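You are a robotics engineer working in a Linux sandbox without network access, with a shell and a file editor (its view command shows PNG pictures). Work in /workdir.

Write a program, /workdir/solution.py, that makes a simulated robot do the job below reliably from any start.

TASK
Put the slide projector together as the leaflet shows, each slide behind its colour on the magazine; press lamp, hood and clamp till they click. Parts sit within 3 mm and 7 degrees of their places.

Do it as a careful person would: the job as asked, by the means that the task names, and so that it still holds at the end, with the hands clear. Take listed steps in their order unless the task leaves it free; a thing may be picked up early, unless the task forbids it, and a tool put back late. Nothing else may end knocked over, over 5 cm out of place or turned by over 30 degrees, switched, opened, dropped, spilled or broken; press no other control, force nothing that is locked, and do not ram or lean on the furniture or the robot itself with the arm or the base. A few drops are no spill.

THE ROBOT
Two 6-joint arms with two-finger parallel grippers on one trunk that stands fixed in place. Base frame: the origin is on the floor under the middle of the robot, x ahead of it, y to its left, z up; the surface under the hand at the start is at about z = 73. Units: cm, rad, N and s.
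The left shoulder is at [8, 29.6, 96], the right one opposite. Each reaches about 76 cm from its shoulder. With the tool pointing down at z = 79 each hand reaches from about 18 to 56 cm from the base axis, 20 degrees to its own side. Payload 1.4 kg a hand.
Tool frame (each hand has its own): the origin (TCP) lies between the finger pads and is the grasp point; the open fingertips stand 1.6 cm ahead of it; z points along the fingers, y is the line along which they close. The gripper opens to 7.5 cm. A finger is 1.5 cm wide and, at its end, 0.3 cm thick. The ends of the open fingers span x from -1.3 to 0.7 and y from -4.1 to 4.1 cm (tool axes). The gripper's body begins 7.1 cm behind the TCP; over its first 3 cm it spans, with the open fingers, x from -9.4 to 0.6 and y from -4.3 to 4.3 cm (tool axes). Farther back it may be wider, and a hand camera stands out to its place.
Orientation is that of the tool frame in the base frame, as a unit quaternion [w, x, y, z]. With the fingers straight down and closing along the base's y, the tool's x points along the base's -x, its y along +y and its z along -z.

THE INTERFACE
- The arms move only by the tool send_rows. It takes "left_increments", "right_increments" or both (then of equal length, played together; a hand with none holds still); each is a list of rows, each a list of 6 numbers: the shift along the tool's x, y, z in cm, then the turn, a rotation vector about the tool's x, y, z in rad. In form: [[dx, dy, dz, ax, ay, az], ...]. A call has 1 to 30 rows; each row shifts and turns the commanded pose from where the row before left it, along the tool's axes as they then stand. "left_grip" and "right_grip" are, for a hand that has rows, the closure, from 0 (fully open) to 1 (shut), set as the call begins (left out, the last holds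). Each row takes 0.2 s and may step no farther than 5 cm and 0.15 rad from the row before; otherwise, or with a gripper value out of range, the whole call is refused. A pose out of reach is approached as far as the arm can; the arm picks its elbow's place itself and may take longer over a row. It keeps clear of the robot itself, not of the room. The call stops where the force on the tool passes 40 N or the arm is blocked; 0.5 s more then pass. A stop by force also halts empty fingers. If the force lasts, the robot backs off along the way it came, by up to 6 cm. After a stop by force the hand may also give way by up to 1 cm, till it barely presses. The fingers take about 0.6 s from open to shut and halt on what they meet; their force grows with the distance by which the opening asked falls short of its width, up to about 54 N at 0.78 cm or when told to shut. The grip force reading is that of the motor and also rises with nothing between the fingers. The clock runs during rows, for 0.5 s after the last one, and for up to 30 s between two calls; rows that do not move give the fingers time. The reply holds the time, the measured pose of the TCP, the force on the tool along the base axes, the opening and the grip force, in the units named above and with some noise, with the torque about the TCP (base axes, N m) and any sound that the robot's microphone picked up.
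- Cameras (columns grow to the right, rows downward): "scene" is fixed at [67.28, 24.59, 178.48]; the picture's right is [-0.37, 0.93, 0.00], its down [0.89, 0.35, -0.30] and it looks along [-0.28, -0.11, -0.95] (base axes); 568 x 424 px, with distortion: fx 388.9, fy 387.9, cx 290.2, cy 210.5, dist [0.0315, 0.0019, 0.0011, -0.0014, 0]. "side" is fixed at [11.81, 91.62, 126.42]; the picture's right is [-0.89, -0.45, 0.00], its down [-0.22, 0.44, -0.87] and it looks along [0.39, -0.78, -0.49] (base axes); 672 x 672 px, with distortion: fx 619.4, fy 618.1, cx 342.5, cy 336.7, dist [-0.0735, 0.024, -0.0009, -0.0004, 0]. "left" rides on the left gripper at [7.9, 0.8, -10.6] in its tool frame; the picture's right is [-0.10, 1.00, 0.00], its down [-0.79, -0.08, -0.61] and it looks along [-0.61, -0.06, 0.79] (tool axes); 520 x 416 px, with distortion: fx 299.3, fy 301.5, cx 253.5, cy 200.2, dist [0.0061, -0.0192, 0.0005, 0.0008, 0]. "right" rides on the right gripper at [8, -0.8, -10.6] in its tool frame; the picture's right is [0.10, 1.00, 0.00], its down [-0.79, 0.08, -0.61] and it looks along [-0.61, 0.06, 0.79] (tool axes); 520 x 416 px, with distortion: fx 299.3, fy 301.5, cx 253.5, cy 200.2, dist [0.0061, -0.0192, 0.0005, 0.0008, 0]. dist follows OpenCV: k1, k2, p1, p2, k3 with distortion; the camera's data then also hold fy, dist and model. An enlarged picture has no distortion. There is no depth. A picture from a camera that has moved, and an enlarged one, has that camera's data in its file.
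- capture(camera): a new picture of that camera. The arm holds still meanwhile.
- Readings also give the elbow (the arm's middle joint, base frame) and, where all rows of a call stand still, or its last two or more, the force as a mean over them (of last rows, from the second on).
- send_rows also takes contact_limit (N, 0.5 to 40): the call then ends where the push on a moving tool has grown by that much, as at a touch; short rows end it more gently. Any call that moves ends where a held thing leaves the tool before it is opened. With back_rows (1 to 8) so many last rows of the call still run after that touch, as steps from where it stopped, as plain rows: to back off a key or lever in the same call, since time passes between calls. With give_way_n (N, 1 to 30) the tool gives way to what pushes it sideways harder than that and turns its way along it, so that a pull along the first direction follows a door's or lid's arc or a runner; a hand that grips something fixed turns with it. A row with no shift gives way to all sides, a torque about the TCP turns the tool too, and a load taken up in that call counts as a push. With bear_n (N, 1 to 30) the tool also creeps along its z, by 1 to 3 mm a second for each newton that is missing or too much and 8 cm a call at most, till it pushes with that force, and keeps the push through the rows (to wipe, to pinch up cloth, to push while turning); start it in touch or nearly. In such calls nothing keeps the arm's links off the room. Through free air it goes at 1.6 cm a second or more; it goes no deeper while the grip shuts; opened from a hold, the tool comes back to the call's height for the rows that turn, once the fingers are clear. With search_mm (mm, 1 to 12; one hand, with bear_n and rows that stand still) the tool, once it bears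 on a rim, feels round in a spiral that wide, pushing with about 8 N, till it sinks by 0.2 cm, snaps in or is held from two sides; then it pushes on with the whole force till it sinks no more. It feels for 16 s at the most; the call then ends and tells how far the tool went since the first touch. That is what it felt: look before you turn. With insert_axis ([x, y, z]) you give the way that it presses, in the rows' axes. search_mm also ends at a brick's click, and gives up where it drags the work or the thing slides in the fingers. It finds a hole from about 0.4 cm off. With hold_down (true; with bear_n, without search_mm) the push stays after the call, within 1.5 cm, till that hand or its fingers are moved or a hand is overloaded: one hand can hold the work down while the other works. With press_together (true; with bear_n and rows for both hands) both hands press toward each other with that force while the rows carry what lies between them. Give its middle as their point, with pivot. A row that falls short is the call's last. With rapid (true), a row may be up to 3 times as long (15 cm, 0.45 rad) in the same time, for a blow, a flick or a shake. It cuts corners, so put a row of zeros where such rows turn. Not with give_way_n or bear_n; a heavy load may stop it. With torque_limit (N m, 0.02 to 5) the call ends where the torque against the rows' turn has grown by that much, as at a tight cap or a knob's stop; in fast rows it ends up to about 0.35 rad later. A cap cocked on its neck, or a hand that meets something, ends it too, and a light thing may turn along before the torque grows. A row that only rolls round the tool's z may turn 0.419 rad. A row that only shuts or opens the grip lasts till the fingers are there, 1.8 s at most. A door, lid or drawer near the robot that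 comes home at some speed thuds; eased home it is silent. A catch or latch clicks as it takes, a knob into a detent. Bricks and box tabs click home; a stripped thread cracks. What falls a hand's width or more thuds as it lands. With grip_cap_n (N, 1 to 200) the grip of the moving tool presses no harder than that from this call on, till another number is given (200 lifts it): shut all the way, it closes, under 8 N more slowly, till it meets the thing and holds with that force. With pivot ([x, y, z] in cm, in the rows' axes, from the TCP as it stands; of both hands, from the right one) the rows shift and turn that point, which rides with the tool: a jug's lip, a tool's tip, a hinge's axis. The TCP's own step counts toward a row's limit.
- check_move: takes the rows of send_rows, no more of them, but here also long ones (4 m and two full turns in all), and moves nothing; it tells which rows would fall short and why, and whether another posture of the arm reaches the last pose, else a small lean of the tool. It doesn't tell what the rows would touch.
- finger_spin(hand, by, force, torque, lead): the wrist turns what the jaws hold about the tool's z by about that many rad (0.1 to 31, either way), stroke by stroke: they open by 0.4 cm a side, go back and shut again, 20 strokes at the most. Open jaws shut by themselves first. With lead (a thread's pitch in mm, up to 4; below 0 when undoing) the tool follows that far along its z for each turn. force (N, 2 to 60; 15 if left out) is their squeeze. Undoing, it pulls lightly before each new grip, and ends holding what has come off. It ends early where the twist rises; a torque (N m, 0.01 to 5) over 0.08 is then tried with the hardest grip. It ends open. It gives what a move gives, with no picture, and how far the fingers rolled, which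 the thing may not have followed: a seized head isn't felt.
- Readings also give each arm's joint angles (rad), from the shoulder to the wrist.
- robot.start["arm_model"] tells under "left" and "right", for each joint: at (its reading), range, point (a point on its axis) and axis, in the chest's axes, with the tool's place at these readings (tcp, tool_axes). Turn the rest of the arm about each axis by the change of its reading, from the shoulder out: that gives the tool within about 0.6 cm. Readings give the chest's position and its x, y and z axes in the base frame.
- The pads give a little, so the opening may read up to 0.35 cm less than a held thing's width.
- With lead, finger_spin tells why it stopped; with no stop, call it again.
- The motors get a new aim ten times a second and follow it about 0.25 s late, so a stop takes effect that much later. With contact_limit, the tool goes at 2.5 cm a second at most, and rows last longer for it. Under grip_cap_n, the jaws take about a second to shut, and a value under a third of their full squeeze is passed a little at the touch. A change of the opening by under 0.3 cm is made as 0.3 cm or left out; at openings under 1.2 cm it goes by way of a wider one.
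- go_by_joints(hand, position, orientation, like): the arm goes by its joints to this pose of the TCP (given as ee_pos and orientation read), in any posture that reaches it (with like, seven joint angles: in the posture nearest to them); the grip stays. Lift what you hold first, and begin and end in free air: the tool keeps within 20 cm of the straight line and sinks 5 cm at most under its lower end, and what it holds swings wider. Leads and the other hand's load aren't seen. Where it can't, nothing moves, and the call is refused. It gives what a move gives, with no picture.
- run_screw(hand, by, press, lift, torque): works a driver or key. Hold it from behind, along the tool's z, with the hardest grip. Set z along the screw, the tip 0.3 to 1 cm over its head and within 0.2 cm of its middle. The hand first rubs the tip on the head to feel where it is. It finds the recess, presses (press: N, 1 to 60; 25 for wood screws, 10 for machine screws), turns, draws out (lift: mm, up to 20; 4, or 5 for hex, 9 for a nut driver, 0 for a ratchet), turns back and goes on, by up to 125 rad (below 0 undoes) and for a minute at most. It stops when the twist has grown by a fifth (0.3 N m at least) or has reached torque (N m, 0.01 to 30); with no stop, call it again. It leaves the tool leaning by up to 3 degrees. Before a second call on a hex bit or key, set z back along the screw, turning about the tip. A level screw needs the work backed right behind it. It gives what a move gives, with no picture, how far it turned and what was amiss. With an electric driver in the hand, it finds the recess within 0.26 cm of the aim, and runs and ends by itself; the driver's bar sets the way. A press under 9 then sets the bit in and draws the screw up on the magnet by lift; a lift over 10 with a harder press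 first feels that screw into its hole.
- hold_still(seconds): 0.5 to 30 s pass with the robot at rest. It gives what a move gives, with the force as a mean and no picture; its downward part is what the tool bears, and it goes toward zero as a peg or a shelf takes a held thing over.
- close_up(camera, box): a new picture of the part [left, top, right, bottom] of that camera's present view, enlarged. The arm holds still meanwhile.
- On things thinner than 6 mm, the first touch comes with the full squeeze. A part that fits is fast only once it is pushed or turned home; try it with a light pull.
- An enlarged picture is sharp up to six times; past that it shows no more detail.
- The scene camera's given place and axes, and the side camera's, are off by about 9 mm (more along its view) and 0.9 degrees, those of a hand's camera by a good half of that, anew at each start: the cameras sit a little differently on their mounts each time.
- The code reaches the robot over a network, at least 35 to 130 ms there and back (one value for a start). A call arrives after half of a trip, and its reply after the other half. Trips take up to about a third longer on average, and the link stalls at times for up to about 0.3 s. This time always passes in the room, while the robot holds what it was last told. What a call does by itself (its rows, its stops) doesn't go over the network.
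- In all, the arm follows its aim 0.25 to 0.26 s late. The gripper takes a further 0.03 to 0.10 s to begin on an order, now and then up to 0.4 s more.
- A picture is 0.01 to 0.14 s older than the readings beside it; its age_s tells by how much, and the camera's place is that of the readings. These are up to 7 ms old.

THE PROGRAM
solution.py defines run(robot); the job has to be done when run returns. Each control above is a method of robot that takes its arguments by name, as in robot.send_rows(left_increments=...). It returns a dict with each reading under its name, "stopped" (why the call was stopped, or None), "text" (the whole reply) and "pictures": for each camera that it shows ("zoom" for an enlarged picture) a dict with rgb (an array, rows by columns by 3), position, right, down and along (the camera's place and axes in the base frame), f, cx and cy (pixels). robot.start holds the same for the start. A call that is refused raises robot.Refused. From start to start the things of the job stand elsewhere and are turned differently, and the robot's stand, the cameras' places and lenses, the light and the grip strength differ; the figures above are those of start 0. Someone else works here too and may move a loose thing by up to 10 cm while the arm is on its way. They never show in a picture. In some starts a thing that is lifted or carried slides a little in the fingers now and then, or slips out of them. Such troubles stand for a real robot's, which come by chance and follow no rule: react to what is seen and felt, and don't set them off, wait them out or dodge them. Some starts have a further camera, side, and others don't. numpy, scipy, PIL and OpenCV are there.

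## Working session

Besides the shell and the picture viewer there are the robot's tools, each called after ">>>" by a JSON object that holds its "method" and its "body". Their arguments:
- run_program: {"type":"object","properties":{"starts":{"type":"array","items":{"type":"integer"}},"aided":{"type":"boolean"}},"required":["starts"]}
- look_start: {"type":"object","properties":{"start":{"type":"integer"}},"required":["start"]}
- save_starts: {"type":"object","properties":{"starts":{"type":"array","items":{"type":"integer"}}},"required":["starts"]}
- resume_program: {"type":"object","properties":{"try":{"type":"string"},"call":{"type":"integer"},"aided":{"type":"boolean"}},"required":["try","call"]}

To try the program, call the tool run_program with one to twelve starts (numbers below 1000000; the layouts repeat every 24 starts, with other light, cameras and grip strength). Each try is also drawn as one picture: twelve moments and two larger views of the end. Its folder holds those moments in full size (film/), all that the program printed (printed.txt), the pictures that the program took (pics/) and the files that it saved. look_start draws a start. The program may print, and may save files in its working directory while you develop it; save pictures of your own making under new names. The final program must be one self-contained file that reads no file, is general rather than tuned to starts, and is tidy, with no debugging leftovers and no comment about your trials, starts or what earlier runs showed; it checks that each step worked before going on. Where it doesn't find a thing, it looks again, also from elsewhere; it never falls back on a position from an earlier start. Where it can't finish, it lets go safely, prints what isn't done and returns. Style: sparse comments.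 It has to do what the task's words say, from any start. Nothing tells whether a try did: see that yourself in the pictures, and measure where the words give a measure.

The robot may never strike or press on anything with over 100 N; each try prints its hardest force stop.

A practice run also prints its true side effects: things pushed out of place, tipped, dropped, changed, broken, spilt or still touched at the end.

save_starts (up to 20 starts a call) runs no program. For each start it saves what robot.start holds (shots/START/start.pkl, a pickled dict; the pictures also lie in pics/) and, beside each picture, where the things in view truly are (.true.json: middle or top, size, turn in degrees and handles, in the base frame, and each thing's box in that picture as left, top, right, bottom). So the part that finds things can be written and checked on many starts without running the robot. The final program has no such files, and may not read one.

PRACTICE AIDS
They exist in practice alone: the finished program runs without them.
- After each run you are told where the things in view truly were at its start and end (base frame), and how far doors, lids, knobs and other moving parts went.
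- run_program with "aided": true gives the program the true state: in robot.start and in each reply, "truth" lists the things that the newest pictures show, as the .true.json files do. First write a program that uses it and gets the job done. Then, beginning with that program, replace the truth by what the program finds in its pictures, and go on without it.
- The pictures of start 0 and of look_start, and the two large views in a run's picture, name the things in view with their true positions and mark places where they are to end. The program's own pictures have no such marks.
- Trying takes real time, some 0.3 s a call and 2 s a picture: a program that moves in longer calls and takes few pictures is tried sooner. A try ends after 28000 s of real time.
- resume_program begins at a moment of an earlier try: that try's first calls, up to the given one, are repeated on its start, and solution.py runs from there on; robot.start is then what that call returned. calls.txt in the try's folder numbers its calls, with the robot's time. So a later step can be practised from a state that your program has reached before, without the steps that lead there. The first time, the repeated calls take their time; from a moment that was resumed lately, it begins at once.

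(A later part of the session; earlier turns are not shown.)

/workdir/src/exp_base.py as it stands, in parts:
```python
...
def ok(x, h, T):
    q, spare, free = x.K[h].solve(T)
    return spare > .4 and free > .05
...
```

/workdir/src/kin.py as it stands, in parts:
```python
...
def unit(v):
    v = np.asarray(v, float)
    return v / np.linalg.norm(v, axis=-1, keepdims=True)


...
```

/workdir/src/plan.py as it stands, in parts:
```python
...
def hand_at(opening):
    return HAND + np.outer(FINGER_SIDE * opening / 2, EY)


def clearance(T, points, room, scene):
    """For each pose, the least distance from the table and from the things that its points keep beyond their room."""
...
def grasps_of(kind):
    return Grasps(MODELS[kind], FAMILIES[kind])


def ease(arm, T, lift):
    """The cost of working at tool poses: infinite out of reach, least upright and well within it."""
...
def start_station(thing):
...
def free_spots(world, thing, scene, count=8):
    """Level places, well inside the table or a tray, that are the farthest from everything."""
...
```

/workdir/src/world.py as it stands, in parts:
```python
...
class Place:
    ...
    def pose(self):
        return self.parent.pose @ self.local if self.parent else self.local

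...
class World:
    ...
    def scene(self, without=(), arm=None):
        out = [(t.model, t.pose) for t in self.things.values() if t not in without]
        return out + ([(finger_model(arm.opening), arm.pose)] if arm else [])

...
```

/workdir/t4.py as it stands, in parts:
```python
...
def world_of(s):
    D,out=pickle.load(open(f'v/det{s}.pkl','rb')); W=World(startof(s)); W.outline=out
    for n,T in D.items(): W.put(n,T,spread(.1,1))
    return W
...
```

```bash
cd /workdir && cat src/plan.py t4.py lib.py t2.py all24.sh e4.py
```

```text
def hand_points():
    """Points on the hand: place at zero opening, the side of the finger they move with, and the room they need."""
    out = []
    for z in [*np.arange(1.55, -3, -0.38), *np.arange(-3.5, -7, -0.9)]:
        back, thick = np.interp(-z, [-1.55, 5.3], [-0.6, -9.4]), np.interp(-z, [-1.55, 1.1, 5.3], [0.3, 0.8, 2.4])
        for x in np.linspace(0.7, back, int((0.7 - back) / (0.4 if z > -3 else 1.0)) + 2):
            room = 0.13 + 0.06 * max(-z, 0)
            out += [(x, s * y, z, s, room) for s in SIGNS for y in (max(-0.03 * z, 0), thick)]
    out += [(x, y, z, 0, 0.7) for x in np.linspace(-9.4, 0.7, 6) for y in np.linspace(-4.3, 4.3, 6) for z in (-7.1, -9)]
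    out += [(x - 4.4, y, z, 0, 0.9) for z, r in ((-11, 3.2), (-13.5, 3.2), (-16, 4), (-18.5, 4.2), (-21, 4.2), (-25, 4)) for x, y in circle(r, n=10)]
    out += [(x, 0, -12.4, 0, 1.2) for x in (0, 2, 4, 6)] + [(-9.3, y, -11, 0, 0.7) for y in (-1.6, 1.6)]
    out += [(8.7 + x, y, -12.1 + z, 0, 0.6) for x, z in circle(1.5, n=4) for y in (-1.8, 0, 1.8)]
    out = np.array(out)
    return out[:, :3], out[:, 3], out[:, 4]


HAND, FINGER_SIDE, ROOM = hand_points()
PAD = (FINGER_SIDE != 0) & (np.abs(HAND[:, 1]) < 0.06) & (HAND[:, 2] > -1.5)


def hand_at(opening):
    return HAND + np.outer(FINGER_SIDE * opening / 2, EY)


def clearance(T, points, room, scene):
    """For each pose, the least distance from the table and from the things that its points keep beyond their room."""
    T = T.reshape(-1, 4, 4)
    least = ((T[:, 2, :3] @ points.T + T[:, 2, 3:] - TOP) - room).min(1)
    size = np.linalg.norm(points, axis=1).max()
    for model, pose in scene:
        local = inv(pose) @ T
        near = np.flatnonzero((least > 0) & (np.linalg.norm(local[:, :3, 3] - model.centre, axis=1) < size + model.radius + NEAR))
        for part in np.array_split(near, 1 + len(near) // 400) if len(near) else ():
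            P = np.float32(points) @ np.float32(local[part, :3, :3].transpose(0, 2, 1)) + np.float32(local[part, None, :3, 3])
            i, j = np.nonzero((np.abs(P - model.centre) < model.high.max(0) - model.centre + NEAR).all(-1))
            np.minimum.at(least, part[i], model.distance(P[i, j]) - room[j])
    return least


def raised(T, way):
    out = T.copy()
    out[..., :3, 3] += way
    return out


def way_out(T):
    """The direction in which open fingers leave a part: between straight up and straight back."""
    y, z = T[..., :3, 1], T[..., :3, 2]
    return unit(EZ - y * y[..., 2:] - z)


class Grasps:
    """The ways of holding one kind of part: tool poses in the part's frame, with width and cost."""

    def __init__(self, model, families):
        poses, widths, costs = [], [], []
        for axis, width, anchors, cost in families:
            first = np.cross(axis, EZ if abs(axis[2]) < 0.5 else EX)
            zs = [rot(axis, a) @ first for a in np.radians(np.arange(0, 360, 7.5))]
            R = np.array([np.column_stack([np.cross(s * axis, z), s * axis, z]) for z in zs for s in SIGNS])
            T = np.array([frame(r, anchor - r @ [-0.2, 0, 0.75]) for anchor in anchors for r in R])
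            gaps = model.distance(hand_at(width + 0.3) @ T[:, :3, :3].transpose(0, 2, 1) + T[:, None, :3, 3])
            touch = np.minimum(*[(gaps[:, PAD & (FINGER_SIDE == s)] < 0.28).sum(1) for s in SIGNS])
            good = ((gaps - np.where(FINGER_SIDE, 0.05, ROOM)).min(1) > 0) & (touch >= 5)
            off = np.linalg.norm(T[:, :2, 3] - model.centre[:2], axis=1)
            poses.append(T[good])
            widths.append(np.full(good.sum(), width))
            costs.append((cost + 2.0 / np.maximum(touch, 1) + 0.04 * off)[good])
        self.poses, self.widths, self.costs = map(np.concatenate, (poses, widths, costs))


def plate_grasps(thickness, inset, edge_cost):
    ring = [(0, y, z) for y in (-inset, 0, inset) for z in (-inset, 0, inset) if y or z]
    along = (-1.5, 0, 1.5)
    return [(EX, thickness, ring, 0), (EY, 5.0, [(0, 0, v) for v in along], edge_cost), (EZ, 5.0, [(0, v, 0) for v in along], edge_cost)]


def spins(axis, count):
    return [turn(axis, 2 * np.pi * k / count) for k in range(count)]


FAMILIES = {
    'lamp': [(EY, 2.2, [(0, 0, z) for z in (2.9, 3.6, 4.3)], 0)],
    'mirror': plate_grasps(0.6, 1.6, 0.6), 'filter': plate_grasps(0.4, 1.6, 0.6), 'condenser': plate_grasps(0.78, 2.0, 0),
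    **{c: plate_grasps(0.3, 1.65, 1.5) for c in LABELS},
    'hood': [(EY, 2.9, [(x, 0, z) for x in (-3.6, -2, -0.5, 1, 2.2) for z in (7.7, 7.95)], 0)],
    'lens': [(EY, 3.82, [(x, 0, z) for x in (-1, -0.5, 0, 0.4) for z in (0, 0.25)], 0), (EY, 4.36, [(2.7, 0, 0)], 0.5)],
    'clamp': [(EY, 5.38, [(x, 0, z) for x in (-0.5, 0, 0.5) for z in (1.6, 2.3, 2.9)], 0),
              *[(EY, 0.7, [(x, s * 2.34, z) for x in (-0.5, 0.5) for z in (0.9, 1.7)], 1) for s in SIGNS],
              (EZ, 0.64, [(x, y, 3.45) for x in (-0.5, 0.5) for y in (-1, 0, 1)], 1), (EX, 2.46, [(0, y, 3.1) for y in (-2.2, 0, 2.2)], 0.5)],
    'magazine': [(EY, 5.67, [(x, 0, 1.7) for x in (-4, -2, 0, 2, 4)], 0), (EX, 0.32, [(-5.5, y, 1.9) for y in (-0.6, 0.6)], 1.5)]}
SQUARE = [a @ b for a in spins(EX, 4) for b in spins(EZ, 2)]
ALIKE = {'lamp': spins(EZ, 36), 'lens': spins(EX, 36), 'mirror': spins(EX, 4), 'filter': SQUARE, 'condenser': SQUARE, 'clamp': spins(EZ, 2),
         'hood': [np.eye(4)], 'magazine': [np.eye(4)], **{c: spins(EZ, 2) for c in LABELS}}
ROUND = {'lamp': EZ, 'lens': EX}
STANDS = {'lamp': [turn(EY, np.pi / 2)], 'lens': [np.eye(4)], 'hood': [np.eye(4)], 'magazine': [np.eye(4)], 'condenser': spins(EX, 4),
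          'mirror': spins(EX, 4), 'clamp': [np.eye(4), turn(EY, np.pi / 2), turn(EY, -np.pi / 2)]}
PICK_GAP, DROP_GAP, BACK_OFF = 0.45, 0.28, 5.0


@lru_cache(None)
def grasps_of(kind):
    return Grasps(MODELS[kind], FAMILIES[kind])


def ease(arm, T, lift):
    """The cost of working at tool poses: infinite out of reach, least upright and well within it."""
    q, spare, free = arm.solve(T)
    cost = np.full(len(T), np.inf)
    k = np.flatnonzero((spare > 0.7) & (free > 0.06))
    for way in (lift * EZ, BACK_OFF * way_out(T[k])) if len(k) else ():
        _, more_spare, more_free = arm.solve(raised(T[k], way))
        spare[k], free[k] = np.minimum(spare[k], more_spare + 0.3), np.minimum(free[k], more_free + 0.02)
    wrist = T[:, :2, 3] + T[:, :2, :3] @ arm.kin.wrist - arm.kin.base[:2]
    k = (spare > 0.7) & (free > 0.06) & (wrist[:, 0] > 8) & (np.linalg.norm(wrist, axis=1) > 15)
    cost[k] = (np.maximum(1 - spare / 4, 0) ** 2 + np.maximum(1 - free / 0.25, 0) ** 2 + 2.0 * (1 + T[:, 2, 2]) ** 2 + 0.5 * (1 + T[:, 2, 2]))[k]
    return cost


class Station:
    """A pose of a part with the cost of each grasp there, by arm, taking the best of its like poses."""

    def __init__(self, kind, poses, lift, gap, extra=0.0, wider=0.0):
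        self.grasps, self.model, self.poses, self.lift = grasps_of(kind), MODELS[kind], np.array(poses), lift
        self.extra, self.gaps = np.broadcast_to(extra, len(poses)), gap + np.broadcast_to(wider, len(poses))

    def rate(self, arms, scene, wanted=None):
        grasps = self.grasps
        wanted = np.arange(len(grasps.poses)) if wanted is None else wanted
        T = (self.poses[:, None] @ grasps.poses[wanted]).reshape(-1, 4, 4)
        opening = np.minimum(grasps.widths[wanted] + 2 * self.gaps[:, None], 7.5).ravel()
        cost = np.full((len(arms), len(T)), np.inf)
        k = np.flatnonzero(T[:, 2, 2] < -0.35)
        cost[:, k] = [ease(arm, T[k], self.lift) for arm in arms] if len(k) else 0
        for width in np.unique(opening):
            k, least = np.flatnonzero((opening == width) & np.isfinite(cost).any(0)), NEAR
            for back, up in ((0, 0), (1.2, 0), (2.8, 0), (BACK_OFF, 0), (0, 2.5)):
                around = scene if up else [*scene, (self.model, self.poses[0])]
                least = np.minimum(least, clearance(raised(T[k], back * way_out(T[k]) + up * EZ), hand_at(width), ROOM, around))
                cost[:, k[least <= 0]] = np.inf
                k, least = k[least > 0], least[least > 0]
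            cost[:, k] += 0.6 * np.maximum(1 - least / 0.2, 0)
        cost = cost.reshape(len(arms), len(self.poses), -1) + self.extra[:, None]
        self.cost = np.full((len(arms), len(grasps.poses)), np.inf)
        self.best = np.zeros(self.cost.shape, int)
        self.cost[:, wanted], self.best[:, wanted] = cost.min(1), cost.argmin(1)
        return self

    def tool(self, a, g):
        k = self.best[a, g]
        return self.poses[k] @ self.grasps.poses[g], min(self.grasps.widths[g] + 2 * self.gaps[k], 7.5)


def start_station(thing):
    T, kind = thing.pose, thing.kind
    if kind in ROUND:
        level = np.cross(EZ, T[:3, :3] @ ROUND[kind])
        if np.linalg.norm(level) > 0.3:
            T = T @ frame(Rot.align_vectors([ROUND[kind], unit(level) @ T[:3, :3]], [ROUND[kind], EY])[0].as_matrix())
        return Station(kind, [T @ S for S in ALIKE[kind]], 3, PICK_GAP)
    if kind == 'hood':
        skew = np.radians([0, 15, -15, 30, -30, 45, -45, 55, -55])
        return Station(kind, [T @ turn(EZ, a) for a in skew], 3, PICK_GAP, 1.5 * (skew != 0) + 4 * skew ** 2, 3 * (skew != 0))
    return Station(kind, [T], 3, PICK_GAP)


def resting(kind, R, x, y, level):
    model = MODELS[kind]
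    centre = R @ model.centre
    return frame(R, [x - centre[0], y - centre[1], level - (model.points @ R[2]).min()])


def free_spots(world, thing, scene, count=8):
    """Level places, well inside the table or a tray, that are the farthest from everything."""
    size = np.linalg.norm(thing.model.high.max(0) - thing.model.centre) * 0.8
    ring = np.column_stack([circle(size + 0.5, n=12), np.zeros(12)])
    outline = np.float32(world.outline[:, :2])
    spots = [(x, y, level) for x in np.arange(27, 62, 2.0) for y in np.arange(-56, 70, 2.0) for level in [world.level([x, y, TOP])]
             if cv2.pointPolygonTest(outline, (x, y), True) > size + 3 and all(world.level(p) == level for p in ring + [x, y, TOP])]
    T, room = np.array([shift(p) for p in spots]), np.zeros(len(spots))
    for radius in [0.4 * size, *(size + np.arange(-1, 7))]:
        points = np.array([(x, y, z + 0.25 * max(radius - size, 0)) for x, y in circle(radius, n=int(4 * radius) + 4) for z in (0.7, 2.5)])
        free = clearance(T, points, np.full(len(points), 0.55), scene) > 0
        T, room = (T[free], room[free]) if radius <= size + 0.1 else (T, room + free * (room >= radius - size - 1.1))
    rank = room - 0.15 * np.min([np.abs(np.linalg.norm(T[:, :2, 3] - arm.kin.base[:2], axis=1) - 38) for arm in world.arms], 0)
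    chosen = []
    for P in T[np.argsort(-rank), :3, 3]:
        if len(chosen) < count and all(np.linalg.norm(P - Q) > 9 for Q in chosen):
            chosen.append(P)
    return chosen


class Move:
    """One pick and place: the arm, the grasp and the two stations."""

    def __init__(self, a, g, first, second, cost):
        self.a, self.g, self.first, self.second, self.cost = a, g, first, second, cost


def best_move(first, second, rest=0.0):
    cost = first.cost + second.cost + first.grasps.costs
    a, g = np.unravel_index(cost.argmin(), cost.shape)
    return Move(a, g, first, second, cost[a, g] + rest)


def shortlist(station, count=25):
    cost = station.cost + station.grasps.costs
    order = [k[np.isfinite(c[k])] for c in cost for k in [np.argsort(c)]]
    return np.unique(np.concatenate([k[np.unique((np.linspace(0, 1, count) ** 1.5 * (len(k) - 1)).astype(int))] for k in order if len(k)] + [[]])).astype(int)


REGRASP = 2.5


def plan_moves(world, thing, goal):
    """The first move of the cheapest way to bring a part to its goal, at once or by putting it down in between."""
    arms, kind, scene = world.arms, thing.kind, world.scene([thing])
    start = start_station(thing).rate(arms, scene)
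    goal.rate(arms, scene)
    best = best_move(start, goal)
    floor = (start.cost + start.grasps.costs).min() + (goal.cost + goal.grasps.costs).min() + REGRASP
    if best.cost <= floor or kind not in STANDS:
        return best
    wanted = np.union1d(shortlist(start), shortlist(goal))
    between = []
    for x, y, level in free_spots(world, thing, scene):
        for S in STANDS[kind]:
            for heading in spins(EZ, 18):
                T = resting(kind, (heading @ S)[:3, :3], x, y, level)
                between.append(Station(kind, [T], 3, PICK_GAP))
    T = np.array([s.poses[0] for s in between])[:, None] @ start.grasps.poses[wanted]
    low = clearance(T[:len(STANDS[kind]) * 18:18], HAND[::3], ROOM[::3] - 0.1, []).reshape(len(STANDS[kind]), -1) > 0
    rough = np.full((len(arms), *T.shape[:2]), np.inf)
    usable = (T[..., 2, 2] < -0.35) & np.tile(np.repeat(low, 18, 0), (len(between) // (18 * len(low)), 1))
    rough[:, usable] = [ease(arm, T[usable], 3) for arm in arms]
    rough += start.grasps.costs[wanted]
    bound = sum((rough + s.cost[:, None, wanted]).min((0, 2)) for s in (start, goal)) + REGRASP
    for k in np.argsort(bound)[:60]:
        if bound[k] >= best.cost - 0.2:
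            break
        middle = between[k].rate(arms, scene, wanted)
        move = best_move(start, middle, best_move(middle, goal).cost + REGRASP)
        best = move if move.cost < best.cost else best
    return best
from lib import *
import time
def world_of(s):
    D,out=pickle.load(open(f'v/det{s}.pkl','rb')); W=World(startof(s)); W.outline=out
    for n,T in D.items(): W.put(n,T,spread(.1,1))
    return W
def seats(W):
    P=W['projector'].pose; M=P@shift(*WELL,DECK); ax=lambda x:P@shift(x,AXIS_Y,AXIS_Z)
    return [('lamp',P@shift(SOCKET_X,AXIS_Y,3.2),4),('mirror',ax(-11),6),('condenser 1',ax(-5),6),('condenser 2',ax(-.6),6),('filter',ax(-2.8),6),('hood',P@shift(HOOD_X,AXIS_Y,DECK),7.5),
      ('lens',ax(CRADLE_X),4),('clamp',P@shift(CRADLE_X,AXIS_Y,5.2),4),('magazine',M,4)]+[(c,M@shift(1.5*(k-3),0,2.875),6) for k,c in enumerate(LABELS)]
def desc(st,a,g):
    T,o=st.tool(a,g); return f"{np.degrees(np.arccos(-T[2,2])):.0f}"
def runplan(W,only=None):
    line=''; tot=0
    for n,G,lift in seats(W):
        t=W[n]; goal=Station(t.kind,[G@S for S in ALIKE[t.kind]],lift,DROP_GAP)
        if n in LABELS[1:-1]: t.local=G; continue
        m=plan_moves(W,t,goal); tot+=min(m.cost,20)
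        if np.isfinite(m.cost): line+=f" {n[:4]}{'' if m.second is goal else '*'}{m.cost:.1f}"
        else: line+=f" {n[:4].upper()}:"+('s' if not np.isfinite(m.first.cost.min()) else '')+('g' if not np.isfinite(goal.cost.min()) else '')
        t.local=G
    return line,tot
if __name__=='__main__':
  for s in map(int,sys.argv[1:]):
    for X in ([None,42] if os.environ.get('BOTH') else [42]):
        t0=time.time(); W=world_of(s); P=W['projector']
        if X: P.local=shift(min(X-P.local[0,3],0),0,0)@P.local
        line,tot=runplan(W); print(s,X,line,f'{time.time()-t0:.0f}s')
from dev import *
for _f in ('shape', 'models', 'see', 'find', 'world', 'plan'):
    exec(compile(open(f'/workdir/src/{_f}.py').read(), f'/workdir/src/{_f}.py', 'exec'))
def getview(path, T=None):
    p = loadpic(path); return View(p, camT(p) if T is None else T)
def draw(view, items, others=(), s=1.5, gamma=.7, flip=False, spacing=2.5, label=''):
    im = cv2.resize((255 * (view.rgb[:, :, ::-1] / 255.) ** gamma).astype(np.uint8), None, fx=s, fy=s, interpolation=cv2.INTER_CUBIC)
    for k, (m, T) in enumerate(items):
        e = Edges(view, m, T, list(others) + [x for j, x in enumerate(items) if j != k], spacing, 6000, 1.0)
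        uv = ((e.place(view, T)[1] + .5) * s - .5).round().astype(int)
        im[uv[:, 1], uv[:, 0]] = np.where(e.weight[:, None] > .5, [(0, 0, 255), (255, 0, 255), (255, 255, 0)][k % 3], (0, 255, 255))
    if flip: im = im[::-1, ::-1].copy()
    cv2.putText(im, label, (3, 12), 0, .45, (0, 255, 255), 1)
    return im
def camcov(view, T, s=1., a=3.):
    tcp = view.eye + 13 * view.pose[:3, 2]; A = carry(tcp, T[:3, 3]); return A @ spread(s, a) @ A.T
def Y(d): return turn(EZ, np.radians(d))
def rundir(s): return f'/workdir/runs/{"009" if s < 12 else "010"}_start{s}'
def mosaic(s):
    d = rundir(s) + '/pics/'
    wide = loadpic(d + '004_scene') if os.path.exists(d + '004_scene.png') else loadpic(sorted(glob.glob(d + '*_scene.png'))[1])
    tiles = [p for p in map(loadpic, sorted(glob.glob(d + '*_zoom.png'))) if p['position'][2] > 130]
    return View(stitch(wide, tiles), camT(wide))
def truth(s): return loadlog(rundir(s))[0][2]['truth']
def tpose(r,h):
    q=r[h+'_orientation']; return frame(Rot.from_quat([q[1],q[2],q[3],q[0]]).as_matrix(),r[h+'_ee_pos'])
def startof(s): return pickle.load(open(f'/workdir/shots/{s}/start.pkl','rb'))
from lib import *
import time
NAMES={'slide projector':'projector','slide magazine':'magazine','lamp mirror':'mirror','heat filter':'filter'}
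def tname(t): n=t['name']; return NAMES.get(n) or (n.split()[0] if n.endswith(' slide') else n.split()[-1])
CEN={'projector':[0,0,4.8],'magazine':[.76,0,1.3],'lamp':[0,0,3],'hood':[0,0,4.3]}
if __name__=='__main__':
  cams,trays=pickle.load(open('cams.pkl','rb'))
  for s in map(int,sys.argv[1:]):
    t=time.time(); v=mosaic(s); S=Survey(v); W=World(startof(s)); assert np.allclose(W.overhead.pose,v.pose,atol=.02); RES={}; oa=W.adopt; W.adopt=lambda v,c,n,r:(RES.update({n:r}),oa(v,c,n,r))[1]; W.take_stock(S); F=W.things; t=time.time()-t
    for n,f in F.items(): r=RES.get(n,Fit(0,1)); f.merit,f.support,f.colour=r.merit,r.support,r.colour
    C=cams[s]@inv(v.pose); assert np.allclose(v.pose,W.overhead.pose); line=''; tr=truth(s)
    for n,f in F.items():
        if n=='leaflet': continue
        if n in('clamp',) or 'tray' in n: 
            if 'tray' in n:
                d=np.abs(difference(C@f.pose,trays['left' if 'opt' in n else 'right'][s])).max()
                if d<.8: continue
                line+=' BAD'
            line+=f' {n[:4]} {f.merit:.2f}'; continue
        c=apply(C@f.pose,CEN.get(n,[0,0,0])); d=min(np.linalg.norm(c-x['centre']) for x in tr if tname(x)==f.kind)
        if d>.9 or f.merit<.45: line+=f' {n}[{d:.1f}] {f.support:.2f}/{f.colour:.2f}'
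    miss=[n for n in ['projector','leaflet','slide tray','optics tray','mirror','filter','hood','magazine','lens','clamp','lamp','condenser 1','condenser 2',*LABELS] if n not in F]
    print(s,line,'MISS' if miss else '',*miss,f'{t:.0f}s')
    sc=[(f.model,f.pose) for n,f in F.items()]
    im=draw(v,sc,[],s=1,gamma=.85,spacing=2); uv=v.project(np.array([f.pose[:3,3] for n,f in F.items()])); lo=np.maximum(uv.min(0)-110,0).astype(int); hi=(uv.max(0)+110).astype(int)
    cv2.imwrite(f'v/det{s}.png',im[lo[1]:hi[1],lo[0]:hi[0]])
    pickle.dump(({n:C@f.pose for n,f in F.items()},apply(C,v.on_level(S.outline,TOP))),open(f'v/det{s}.pkl','wb'))
export OMP_NUM_THREADS=1 OPENBLAS_NUM_THREADS=1
python $1 $(seq 0 11) > v/o1.txt 2>&1 & python $1 $(seq 12 23) > v/o2.txt 2>&1; wait; cat v/o1.txt v/o2.txt
def run(robot):
    x = X(robot)
    tr = {t['name']: t for t in robot.start['truth']}
    park = {'left': tool([13, 56, 102], 75), 'right': tool([13, -56, 102], -75)}
    for h in park: goj(x, h, park[h])
    pic = x.cap('scene')
    H, W = pic['rgb'].shape[:2]
    g = np.array([[a, b, 74] for a in np.arange(26, 84, 2.) for b in np.arange(-54, 68, 2.)])
    d = g - pic['position']; z = d @ pic['along']
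    uv = np.stack([pic['cx'] + pic['f'] * (d @ pic['right']) / z, pic['cy'] + pic['f'] * (d @ pic['down']) / z], 1)
    uv = uv[(uv >= 0).all(1) & (uv < [W, H]).all(1)]
    k = 9.5 / (pic['f'] / np.median(z))
    w, hh = int(W / k), int(H / k)
    lo, hi = uv.min(0), uv.max(0)
    for y0 in np.linspace(lo[1], hi[1] - hh, int(np.ceil((hi[1] - lo[1]) / (hh - 3)))):
        band = uv[(uv[:, 1] >= y0) & (uv[:, 1] <= y0 + hh), 0]
        for x0 in np.linspace(band.min(), band.max() - w, int(np.ceil((band.max() - band.min()) / (w - 3)))):
            a, b = int(np.clip(x0, 0, W - w)), int(np.clip(y0, 0, H - hh))
            x.robot.close_up(camera='scene', box=[a, b, a + w, b + hh])
    for h in park:
        x.robot.close_up(camera=h, box=[130, 130, 380, 330])
    c = np.array(tr['slide projector']['centre']) if 'slide projector' in tr else np.array([52, 6, 77.])
    for h, s in (('left', 1), ('right', -1)):
        for P, yaw, tilt, a, dist in [(c, -20 * s, 15, -20 * s, 27), (c, -90 * s, 20, -60 * s, 25), (c + [0, 30 * s, 0], 50 * s, 15, 0, 25), (c + [-6, 32 * s, 0], -40 * s, 0, 0, 25)]:
            T = view(h, P, dist, yaw, tilt, a)
            if not ok(x, h, T): continue
            goj(x, h, T); x.rows(h, [[0] * 6])
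            x.robot.close_up(camera=h, box=[110, 10, 410, 250])
        goj(x, h, park[h])
```

View /workdir/v/det0.png

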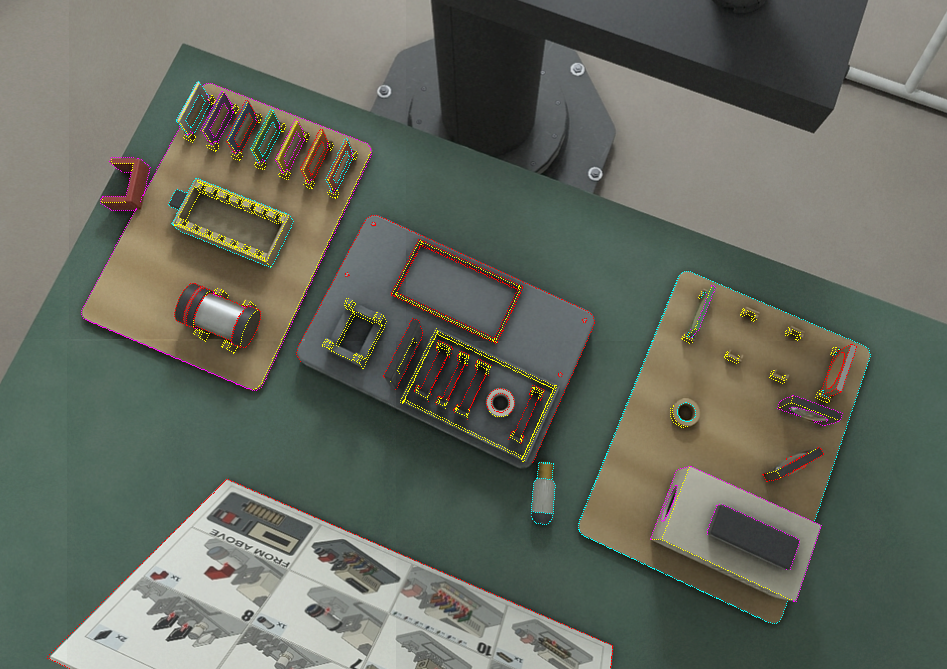

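View /workdir/start0/pics/000_side.png

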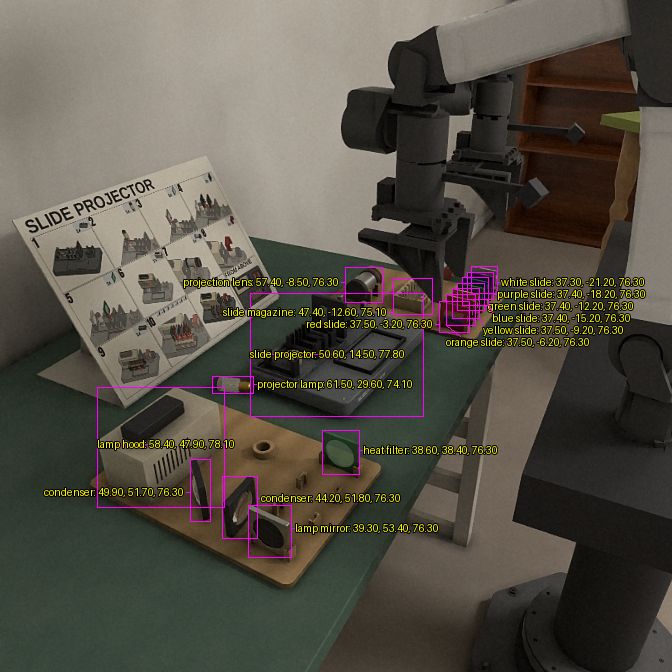

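```bash
cd /workdir && export OMP_NUM_THREADS=1 OPENBLAS_NUM_THREADS=1 && cat > t5.py <<'E'
from t4 import *
W=world_of(0); t=W['lamp']; scene=W.scene([t])
print(W.outline.round(0))
for n in ('lamp','hood','clamp','condenser 1'):
    t=W[n]; t0=time.time(); print(n, np.round(free_spots(W,t,W.scene([t])),1), time.time()-t0)
for k in FAMILIES:
    t0=time.time(); g=grasps_of(k); print(k,len(g.poses),np.unique(g.widths,return_counts=True),time.time()-t0)
E
python t5.py
```

```text
[[ 70.  76.  73.]
 [ 99.   3.  73.]
 [ 98. -19.  73.]
 [ 98. -21.  73.]
 [ 98. -28.  73.]
 [ 98. -28.  73.]
 [ 94. -28.  73.]
 [ 88. -28.  73.]
 [ 33. -28.  73.]
 [ 29. -28.  73.]
 [ 29. -27.  73.]
 [ 29. -27.  73.]
 [ 29.   8.  73.]
 [ 29.  18.  73.]
 [ 29.  67.  73.]]
lamp [[ 45.   64.   73. ]
 [ 35.    8.   73. ]
 [ 55.   64.   73. ]
 [ 35.   24.   73. ]
 [ 57.  -20.   73.8]
 [ 53.   38.   73.8]] 1.570821762084961
hood [] 0.09876751899719238
clamp [[ 45.   64.   73. ]
 [ 55.   64.   73. ]
 [ 35.   24.   73. ]
 [ 35.   10.   73. ]
 [ 59.  -20.   73.8]
 [ 53.   38.   73.8]] 0.22606897354125977
condenser 1 [[ 45.   64.   73. ]
 [ 55.   64.   73. ]
 [ 35.   26.   73. ]
 [ 35.   12.   73. ]
 [ 35.    2.   73. ]
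 [ 55.  -18.   73.8]
 [ 53.   38.   73.8]] 0.15104341506958008
lamp 288 (array([2.2]), array([288])) 0.012255191802978516
mirror 1344 (array([0.6, 5. ]), array([768, 576])) 0.05246400833129883
filter 1344 (array([0.4, 5. ]), array([768, 576])) 0.05125284194946289
condenser 744 (array([0.78, 5.  ]), array([168, 576])) 0.051146507263183594
green 1344 (array([0.3, 5. ]), array([768, 576])) 0.051412343978881836
red 1344 (array([0.3, 5. ]), array([768, 576])) 0.051326751708984375
white 1344 (array([0.3, 5. ]), array([768, 576])) 0.05711722373962402
blue 1344 (array([0.3, 5. ]), array([768, 576])) 0.05359339714050293
yellow 1344 (array([0.3, 5. ]), array([768, 576])) 0.05261397361755371
purple 1344 (array([0.3, 5. ]), array([768, 576])) 0.055356740951538086
orange 1344 (array([0.3, 5. ]), array([768, 576])) 0.0540776252746582
hood 222 (array([2.9]), array([222])) 0.03895831108093262
lens 267 (array([3.82, 4.36]), array([171,  96])) 0.0363001823425293
clamp 1606 (array([0.64, 0.7 , 2.46, 5.38]), array([ 36, 418, 288, 864])) 0.0955662727355957
magazine 431 (array([0.32, 5.67]), array([ 17, 414])) 0.027173280715942383
```

```bash
cd /workdir && export OMP_NUM_THREADS=1 OPENBLAS_NUM_THREADS=1 && python - <<'E'
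s=open('src/plan.py').read()
s=s.replace("""    between = []
    for x, y, level in free_spots(world, thing, scene):""","""    between, spots = [], free_spots(world, thing, scene)
    if not len(wanted) or not spots:
        return best
    for x, y, level in spots:""")
open('src/plan.py','w').write(s)
E
BOTH=1 bash all24.sh t4.py
```

```text
0 None  LAMP: mirr0.4 cond0.4 cond0.4 filt0.4 HOOD: LENS:g clam*3.6 MAGA: gree0.4 oran0.3 9s
0 42  LAMP: mirr0.3 cond0.4 cond0.2 filt0.3 hood1.6 lens*4.6 clam*4.1 maga*6.1 gree0.4 oran0.3 9s
1 None  lamp*5.2 mirr0.4 cond0.4 cond0.6 filt0.4 hood4.6 LENS: CLAM: maga*5.7 gree1.0 oran0.6 7s
1 42  lamp1.6 mirr0.3 cond0.2 cond0.5 filt0.3 hood2.9 lens1.3 CLAM: maga*5.7 gree1.0 oran0.3 9s
2 None  lamp0.9 mirr0.4 cond0.5 cond0.6 filt0.5 hood2.0 LENS: clam0.8 maga1.3 gree0.3 oran0.2 7s
2 42  lamp0.9 mirr0.3 cond0.4 cond0.4 filt0.4 hood0.9 LENS: clam0.8 maga1.5 gree0.2 oran0.2 8s
3 None  lamp*4.4 mirr0.4 cond0.3 cond0.4 filt0.4 hood0.7 LENS:g CLAM:s maga*5.7 gree1.0 oran0.5 7s
3 42  lamp*4.1 mirr0.3 cond0.2 cond0.4 filt0.3 hood0.7 lens*4.2 CLAM:s maga*5.7 gree0.6 oran0.3 9s
4 None  lamp*4.7 mirr0.4 cond0.5 cond0.6 filt0.6 HOOD: LENS:g CLAM: MAGA: gree0.8 oran0.5 6s
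4 42  lamp*4.5 mirr0.3 cond0.2 cond0.4 filt0.3 hood*9.1 LENS: CLAM: maga2.7 gree0.4 oran0.2 8s
5 None  lamp*5.3 mirr0.6 cond0.9 COND:s filt0.8 HOOD:sg LENS:sg CLAM:g maga2.4 gree1.3 oran0.8 3s
5 42  lamp*5.2 mirr0.3 cond0.4 COND:s filt0.3 HOOD:s LENS:s CLAM: maga2.9 gree0.4 oran0.2 7s
6 None  lamp*5.1 mirr*4.0 cond0.7 COND: filt1.1 HOOD:sg LENS:s CLAM: MAGA:g gree3.5 oran1.1 5s
6 42  lamp*5.5 mirr1.1 cond0.4 COND: filt0.3 HOOD:s LENS:s CLAM: maga1.1 gree0.6 oran0.5 9s
7 None  lamp2.2 mirr0.3 cond0.4 cond0.5 filt1.0 HOOD:s LENS:sg CLAM:sg maga*5.6 gree0.4 oran0.8 5s
7 42  lamp2.3 mirr0.3 cond0.4 cond0.4 filt0.3 HOOD:s LENS:s CLAM:s maga0.8 gree0.2 oran0.3 7s
8 None  lamp1.1 mirr0.4 cond0.5 cond0.6 filt0.6 hood*4.0 lens0.6 clam1.5 maga1.1 gree0.2 oran0.2 6s
8 42  lamp*5.0 mirr0.4 cond0.4 cond0.5 filt0.4 hood*4.1 lens0.6 clam1.5 maga1.3 gree0.2 oran0.2 7s
9 None  lamp*5.7 mirr0.4 cond0.3 cond0.4 filt0.3 hood2.3 LENS:s clam*5.3 maga*6.0 gree0.6 oran0.4 6s
9 42  lamp*5.7 mirr0.3 cond0.3 cond0.3 filt0.3 hood1.9 LENS:s CLAM: maga*6.0 gree0.6 oran0.4 6s
10 None  LAMP:s mirr0.4 cond0.3 COND:s filt0.4 hood*4.8 LENS:g clam*4.0 maga*5.8 gree0.8 oran0.6 5s
10 42  LAMP:s mirr0.3 cond0.2 COND:s filt0.3 hood1.5 lens*4.7 CLAM: maga*5.8 gree0.8 oran0.4 6s
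11 None  lamp*5.1 mirr*4.4 cond0.7 cond0.5 filt1.0 HOOD:g LENS: CLAM:s MAGA:g gree3.0 oran0.7 5s
11 42  lamp*4.6 mirr1.1 cond0.4 cond0.3 filt0.4 HOOD: LENS: CLAM:s maga1.2 gree0.5 oran0.5 8s
12 None  LAMP:s mirr0.3 cond0.3 cond0.4 filt0.4 hood0.5 lens*3.7 clam1.1 maga3.2 gree0.4 oran0.3 10s
12 42  LAMP:s mirr0.3 cond0.2 cond0.4 filt0.3 hood0.3 lens*3.3 clam1.1 maga2.7 gree0.4 oran0.2 9s
13 None  LAMP:s mirr0.9 cond0.4 cond0.5 filt0.4 hood2.0 LENS:g CLAM:g MAGA:g gree2.0 oran2.6 7s
13 42  lamp*5.1 mirr0.9 cond0.2 cond0.4 filt0.3 hood1.9 lens1.8 CLAM: maga2.7 gree0.2 oran1.3 10s
14 None  lamp*4.2 mirr1.0 cond0.4 cond0.5 filt0.5 hood*3.9 LENS:g CLAM:sg maga2.7 gree0.4 oran1.9 8s
14 42  lamp*4.8 mirr1.0 cond0.4 cond0.4 filt0.3 hood*3.4 LENS: CLAM:s maga0.7 gree0.2 oran0.3 10s
15 None  lamp*4.4 mirr0.3 cond0.3 cond0.4 filt0.3 hood3.5 lens*3.9 clam1.2 maga3.0 gree0.4 oran0.3 9s
15 42  lamp*4.5 mirr0.3 cond0.3 cond0.4 filt0.3 hood3.5 lens*4.2 clam1.3 maga2.7 gree0.4 oran0.2 9s
16 None  LAMP:s mirr0.4 cond0.5 COND:s filt0.6 HOOD: LENS: clam0.9 maga1.4 gree0.4 oran0.3 6s
16 42  LAMP:s mirr0.3 cond0.3 COND:s filt0.4 HOOD: LENS: clam1.2 maga2.7 gree0.2 oran0.2 8s
17 None  lamp*4.7 mirr0.4 cond0.5 cond0.6 filt0.5 HOOD:g LENS:sg clam*4.1 maga*4.6 gree1.0 oran0.5 6s
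17 42  lamp*4.7 mirr0.3 cond0.4 cond0.4 filt0.3 HOOD: LENS:s CLAM: maga3.2 gree0.5 oran0.2 8s
18 None  lamp*4.8 mirr0.4 cond0.6 COND: filt0.5 HOOD:sg LENS:sg clam*4.4 maga*5.7 gree0.4 oran0.4 5s
18 42  lamp*4.7 mirr0.3 cond0.4 COND: filt0.3 HOOD:s LENS:s CLAM: maga*4.5 gree0.4 oran0.4 7s
19 None  LAMP:s mirr0.4 cond0.5 cond0.5 filt0.4 hood*4.7 lens*3.8 CLAM:s maga*4.1 gree0.5 oran0.3 5s
19 42  LAMP:s mirr0.3 cond0.4 cond0.4 filt0.3 hood*4.5 LENS: CLAM:s maga2.7 gree0.3 oran0.2 6s
20 None  LAMP: mirr*3.9 cond*3.7 cond0.9 filt1.6 HOOD:g LENS:s CLAM:s MAGA: GREE: oran0.8 4s
20 42  lamp*4.9 mirr1.3 cond0.9 cond0.4 filt0.4 hood3.8 LENS:s CLAM:s maga1.0 gree0.4 oran0.3 8s
21 None  LAMP:s mirr0.5 cond0.6 cond0.6 filt0.6 HOOD:g lens*4.7 CLAM: MAGA: gree0.5 oran0.3 4s
21 42  LAMP:s mirr0.3 cond0.4 cond0.4 filt0.4 HOOD: lens*5.0 CLAM: maga2.7 gree0.2 oran0.2 6s
22 None  LAMP:s mirr1.1 COND:s COND:s filt1.2 HOOD:sg LENS:sg CLAM:g MAGA:g gree1.5 oran0.8 1s
22 42  LAMP:s mirr0.3 COND:s COND:s filt0.3 HOOD:s LENS:s clam1.2 maga2.8 gree0.3 oran0.2 5s
23 None  lamp1.0 MIRR:g cond0.7 cond0.5 filt1.2 HOOD:sg LENS:s CLAM:s MAGA:g gree1.0 oran0.6 4s
23 42  lamp0.3 mirr0.6 cond0.4 cond0.4 filt0.3 HOOD:s LENS:s CLAM:s maga*8.1 gree0.9 oran0.6 7s
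```

```bash
cd /workdir && export OMP_NUM_THREADS=1 OPENBLAS_NUM_THREADS=1 && cat > t6.py <<'E'
from t4 import *
def diag(W,n):
    t=W[n]; st=start_station(t); g=st.grasps
    T=(st.poses[:,None]@g.poses).reshape(-1,4,4); op=np.minimum(g.widths+2*st.gaps[:,None],7.5).ravel()
    k=T[:,2,2]<-.35; T,op=T[k],op[k]
    e=np.array([ease(a,T,3) for a in W.arms]); ok=np.isfinite(e).any(0)
    c=t.centre; d=[np.linalg.norm(c[:2]-a.kin.base[:2]) for a in W.arms]; a=W.arms[int(np.argmin(d))]
    ax=t.pose[:3,2 if t.kind in('lamp',) else 0]; rad=unit(np.r_[c[:2]-a.kin.base[:2],0])
    line=f"{n:8s} c={c.round(1)} d={min(d):.0f} az={np.degrees(np.arctan2(np.cross(rad,ax)[2],rad@ax)):.0f} el={np.degrees(np.arcsin(ax[2])):.0f} reach={ok.sum()}"
    if ok.any(): line+=f" mintilt={np.degrees(np.arccos(-T[ok,2,2].min())):.0f}"
    T,op=T[ok],op[ok]
    def cl(sc): 
        o=np.zeros(len(T))
        for w in np.unique(op): o[op==w]=clearance(T[op==w],hand_at(w),ROOM,sc)
        return o
    if len(T):
      c0=cl([]); line+=f" table={(c0>0).sum()}({c0.max():.2f})"; al=c0>0
      for m,x in W.things.items():
        if x is t: continue
        c1=cl([(x.model,x.pose)])>0
        if c1.sum()<(c0>0).sum(): line+=f" {m[:6]}={c1.sum()}"
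        al&=c1
      line+=f" all={al.sum()}"
    return line
if __name__=='__main__':
  for a in sys.argv[1:]:
    n,ss=a.split(':')
    for s in map(int,ss.split(',')): print(s,diag(world_of(s),n.replace('_',' ')))
E
python t6.py lamp:0,10,12,13,16,19,21,22 condenser_2:5,6,10,16,18,22 condenser_1:22 hood:5,6,7,18,22,23,16,17,21,11 lens:0,2,4,5,6,7,9,17,18,20,22,23 clamp:1,3,4,7,11,14,19,20,23
```

```text
0 lamp     c=[61.6 29.6 74.2] d=56 az=16 el=-1 reach=444 mintilt=17 table=4(0.02) all=4
10 lamp     c=[52.1 35.3 74.8] d=46 az=-130 el=3 reach=774 mintilt=3 table=218(0.87) projec=200 optics=0 hood=110 all=0
12 lamp     c=[47.  27.4 74.7] d=41 az=2 el=-6 reach=856 mintilt=2 table=190(0.77) optics=8 filter=158 hood=56 conden=152 all=0
13 lamp     c=[58.4 14.3 74.3] d=55 az=-105 el=-3 reach=904 mintilt=10 table=44(0.32) projec=4 hood=34 all=0
16 lamp     c=[58.  15.4 74.1] d=54 az=51 el=3 reach=508 mintilt=10 table=0(-0.03) all=0
19 lamp     c=[51.9 19.1 74. ] d=47 az=-2 el=2 reach=770 mintilt=2 table=8(0.11) projec=0 all=0
21 lamp     c=[54.2 24.  75.3] d=49 az=-38 el=-2 reach=620 mintilt=6 table=434(1.26) projec=330 optics=14 filter=416 hood=140 conden=342 conden=410 all=0
22 lamp     c=[51.5 25.7 74.6] d=46 az=-173 el=-2 reach=688 mintilt=2 table=134(0.66) optics=0 filter=36 all=0
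5 condenser 2 c=[49.2 49.7 73.8] d=47 az=94 el=-81 reach=99 mintilt=3 table=0(-0.05) all=0
6 condenser 2 c=[54.1 48.8 74. ] d=52 az=18 el=-87 reach=93 mintilt=3 table=1(0.02) all=1
10 condenser 2 c=[54.3 54.2 73.7] d=54 az=-107 el=-84 reach=23 mintilt=15 table=0(-0.73) all=0
16 condenser 2 c=[43.9 44.7 73.7] d=41 az=177 el=-84 reach=120 mintilt=2 table=0(-0.20) all=0
18 condenser 2 c=[54.8 58.5 75.1] d=56 az=10 el=-50 reach=100 mintilt=17 table=10(1.83) optics=8 mirror=4 all=4
22 condenser 2 c=[48.5 43.8 73.5] d=45 az=5 el=-82 reach=104 mintilt=4 table=0(-0.43) all=0
22 condenser 1 c=[61.1 44.  73.5] d=57 az=-105 el=-84 reach=20 mintilt=20 table=0(-0.93) all=0
5 hood     c=[76.2 38.5 77.6] d=71 az=-135 el=2 reach=18 mintilt=55 table=18(6.72) all=18
6 hood     c=[66.7 36.8 78.1] d=61 az=-131 el=-1 reach=61 mintilt=31 table=61(7.53) conden=58 all=58
7 hood     c=[69.5 36.7 77.9] d=64 az=-34 el=-0 reach=61 mintilt=30 table=61(7.34) conden=48 conden=51 all=38
18 hood     c=[70.7 46.2 77.4] d=67 az=89 el=0 reach=31 mintilt=59 table=31(5.26) projec=30 conden=30 all=29
22 hood     c=[74.3 30.9 77.7] d=68 az=41 el=-0 reach=46 mintilt=60 table=46(5.45) all=46
23 hood     c=[66.5 38.1 77.8] d=61 az=85 el=0 reach=55 mintilt=30 table=55(7.48) projec=54 conden=47 all=46
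16 hood     c=[65.4 31.5 78. ] d=59 az=-99 el=1 reach=70 mintilt=51 table=70(7.34) all=70
17 hood     c=[65.1 43.3 77.4] d=61 az=-4 el=-6 reach=107 mintilt=24 table=107(7.24) conden=92 conden=98 all=83
21 hood     c=[62.  28.5 78.3] d=56 az=-101 el=-0 reach=130 mintilt=15 table=130(8.07) projec=128 all=128
11 hood     c=[64.5 30.6 78.2] d=59 az=163 el=6 reach=93 mintilt=24 table=93(7.92) conden=79 conden=88 all=77
0 lens     c=[57.3 -8.7 75.6] d=56 az=-113 el=-1 reach=1277 mintilt=8 table=600(1.61) projec=492 slide =34 magazi=582 all=34
2 lens     c=[ 53.7 -29.6  76.2] d=48 az=-95 el=0 reach=1338 mintilt=0 table=1238(2.51) projec=1165 slide =42 magazi=825 clamp=1187 all=42
4 lens     c=[ 66.7 -13.3  75.6] d=63 az=139 el=6 reach=421 mintilt=31 table=124(1.56) projec=105 slide =28 all=18
5 lens     c=[ 67.9 -17.7  76.1] d=63 az=-102 el=0 reach=649 mintilt=30 table=585(1.19) projec=536 slide =2 magazi=264 clamp=560 all=2
6 lens     c=[ 64.7 -18.7  75.7] d=60 az=-100 el=-1 reach=821 mintilt=20 table=392(1.12) slide =4 magazi=187 all=4
7 lens     c=[ 63.9 -19.2  75.5] d=59 az=-99 el=-1 reach=846 mintilt=20 table=315(0.96) slide =4 magazi=294 all=4
9 lens     c=[59.5 -9.2 75.6] d=57 az=-110 el=-1 reach=1148 mintilt=10 table=470(1.24) projec=395 slide =14 magazi=459 clamp=462 all=14
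17 lens     c=[ 59.2 -14.1  75.5] d=56 az=-106 el=-0 reach=1123 mintilt=10 table=455(1.48) projec=423 slide =16 magazi=450 all=16
18 lens     c=[67.4 -3.8 75.6] d=67 az=92 el=1 reach=577 mintilt=40 table=84(0.83) projec=66 slide =2 all=0
20 lens     c=[ 64.  -24.   76.3] d=58 az=-96 el=-0 reach=931 mintilt=20 table=886(1.73) projec=793 slide =8 magazi=478 all=8
22 lens     c=[77.7 -7.5 75.2] d=75 az=143 el=2 reach=18 mintilt=61 table=0(-0.62) all=0
23 lens     c=[ 64.2 -12.6  76.2] d=61 az=-109 el=-0 reach=803 mintilt=20 table=723(1.55) projec=648 slide =16 magazi=360 all=16
1 clamp    c=[ 66.3 -16.   73.8] d=62 az=170 el=-78 reach=85 mintilt=33 table=10(0.25) slide =8 magazi=7 all=6
3 clamp    c=[ 67.7 -18.3  73.9] d=63 az=-174 el=-78 reach=1 mintilt=41 table=0(-0.09) all=0
4 clamp    c=[ 59.7 -28.3  75.4] d=54 az=-12 el=3 reach=172 mintilt=5 table=102(2.33) slide =66 green=97 blue=68 purple=82 all=46
7 clamp    c=[ 69.4 -30.6  73.7] d=63 az=83 el=-80 reach=2 mintilt=37 table=0(-0.05) all=0
11 clamp    c=[ 62.6 -33.   74.4] d=57 az=-172 el=-84 reach=13 mintilt=25 table=4(0.69) slide =0 magazi=3 all=0
14 clamp    c=[ 65.  -40.8  74. ] d=60 az=128 el=-87 reach=4 mintilt=29 table=3(0.28) slide =0 all=0
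19 clamp    c=[ 61.4 -22.1  73.8] d=56 az=172 el=-77 reach=58 mintilt=29 table=3(0.13) slide =0 all=0
20 clamp    c=[ 70.9 -24.   74.5] d=65 az=-70 el=-87 reach=16 mintilt=51 table=3(0.57) projec=1 slide =0 lens=0 all=0
23 clamp    c=[ 69.6 -27.8  74.1] d=64 az=127 el=-77 reach=36 mintilt=54 table=2(0.48) slide =0 all=0
```

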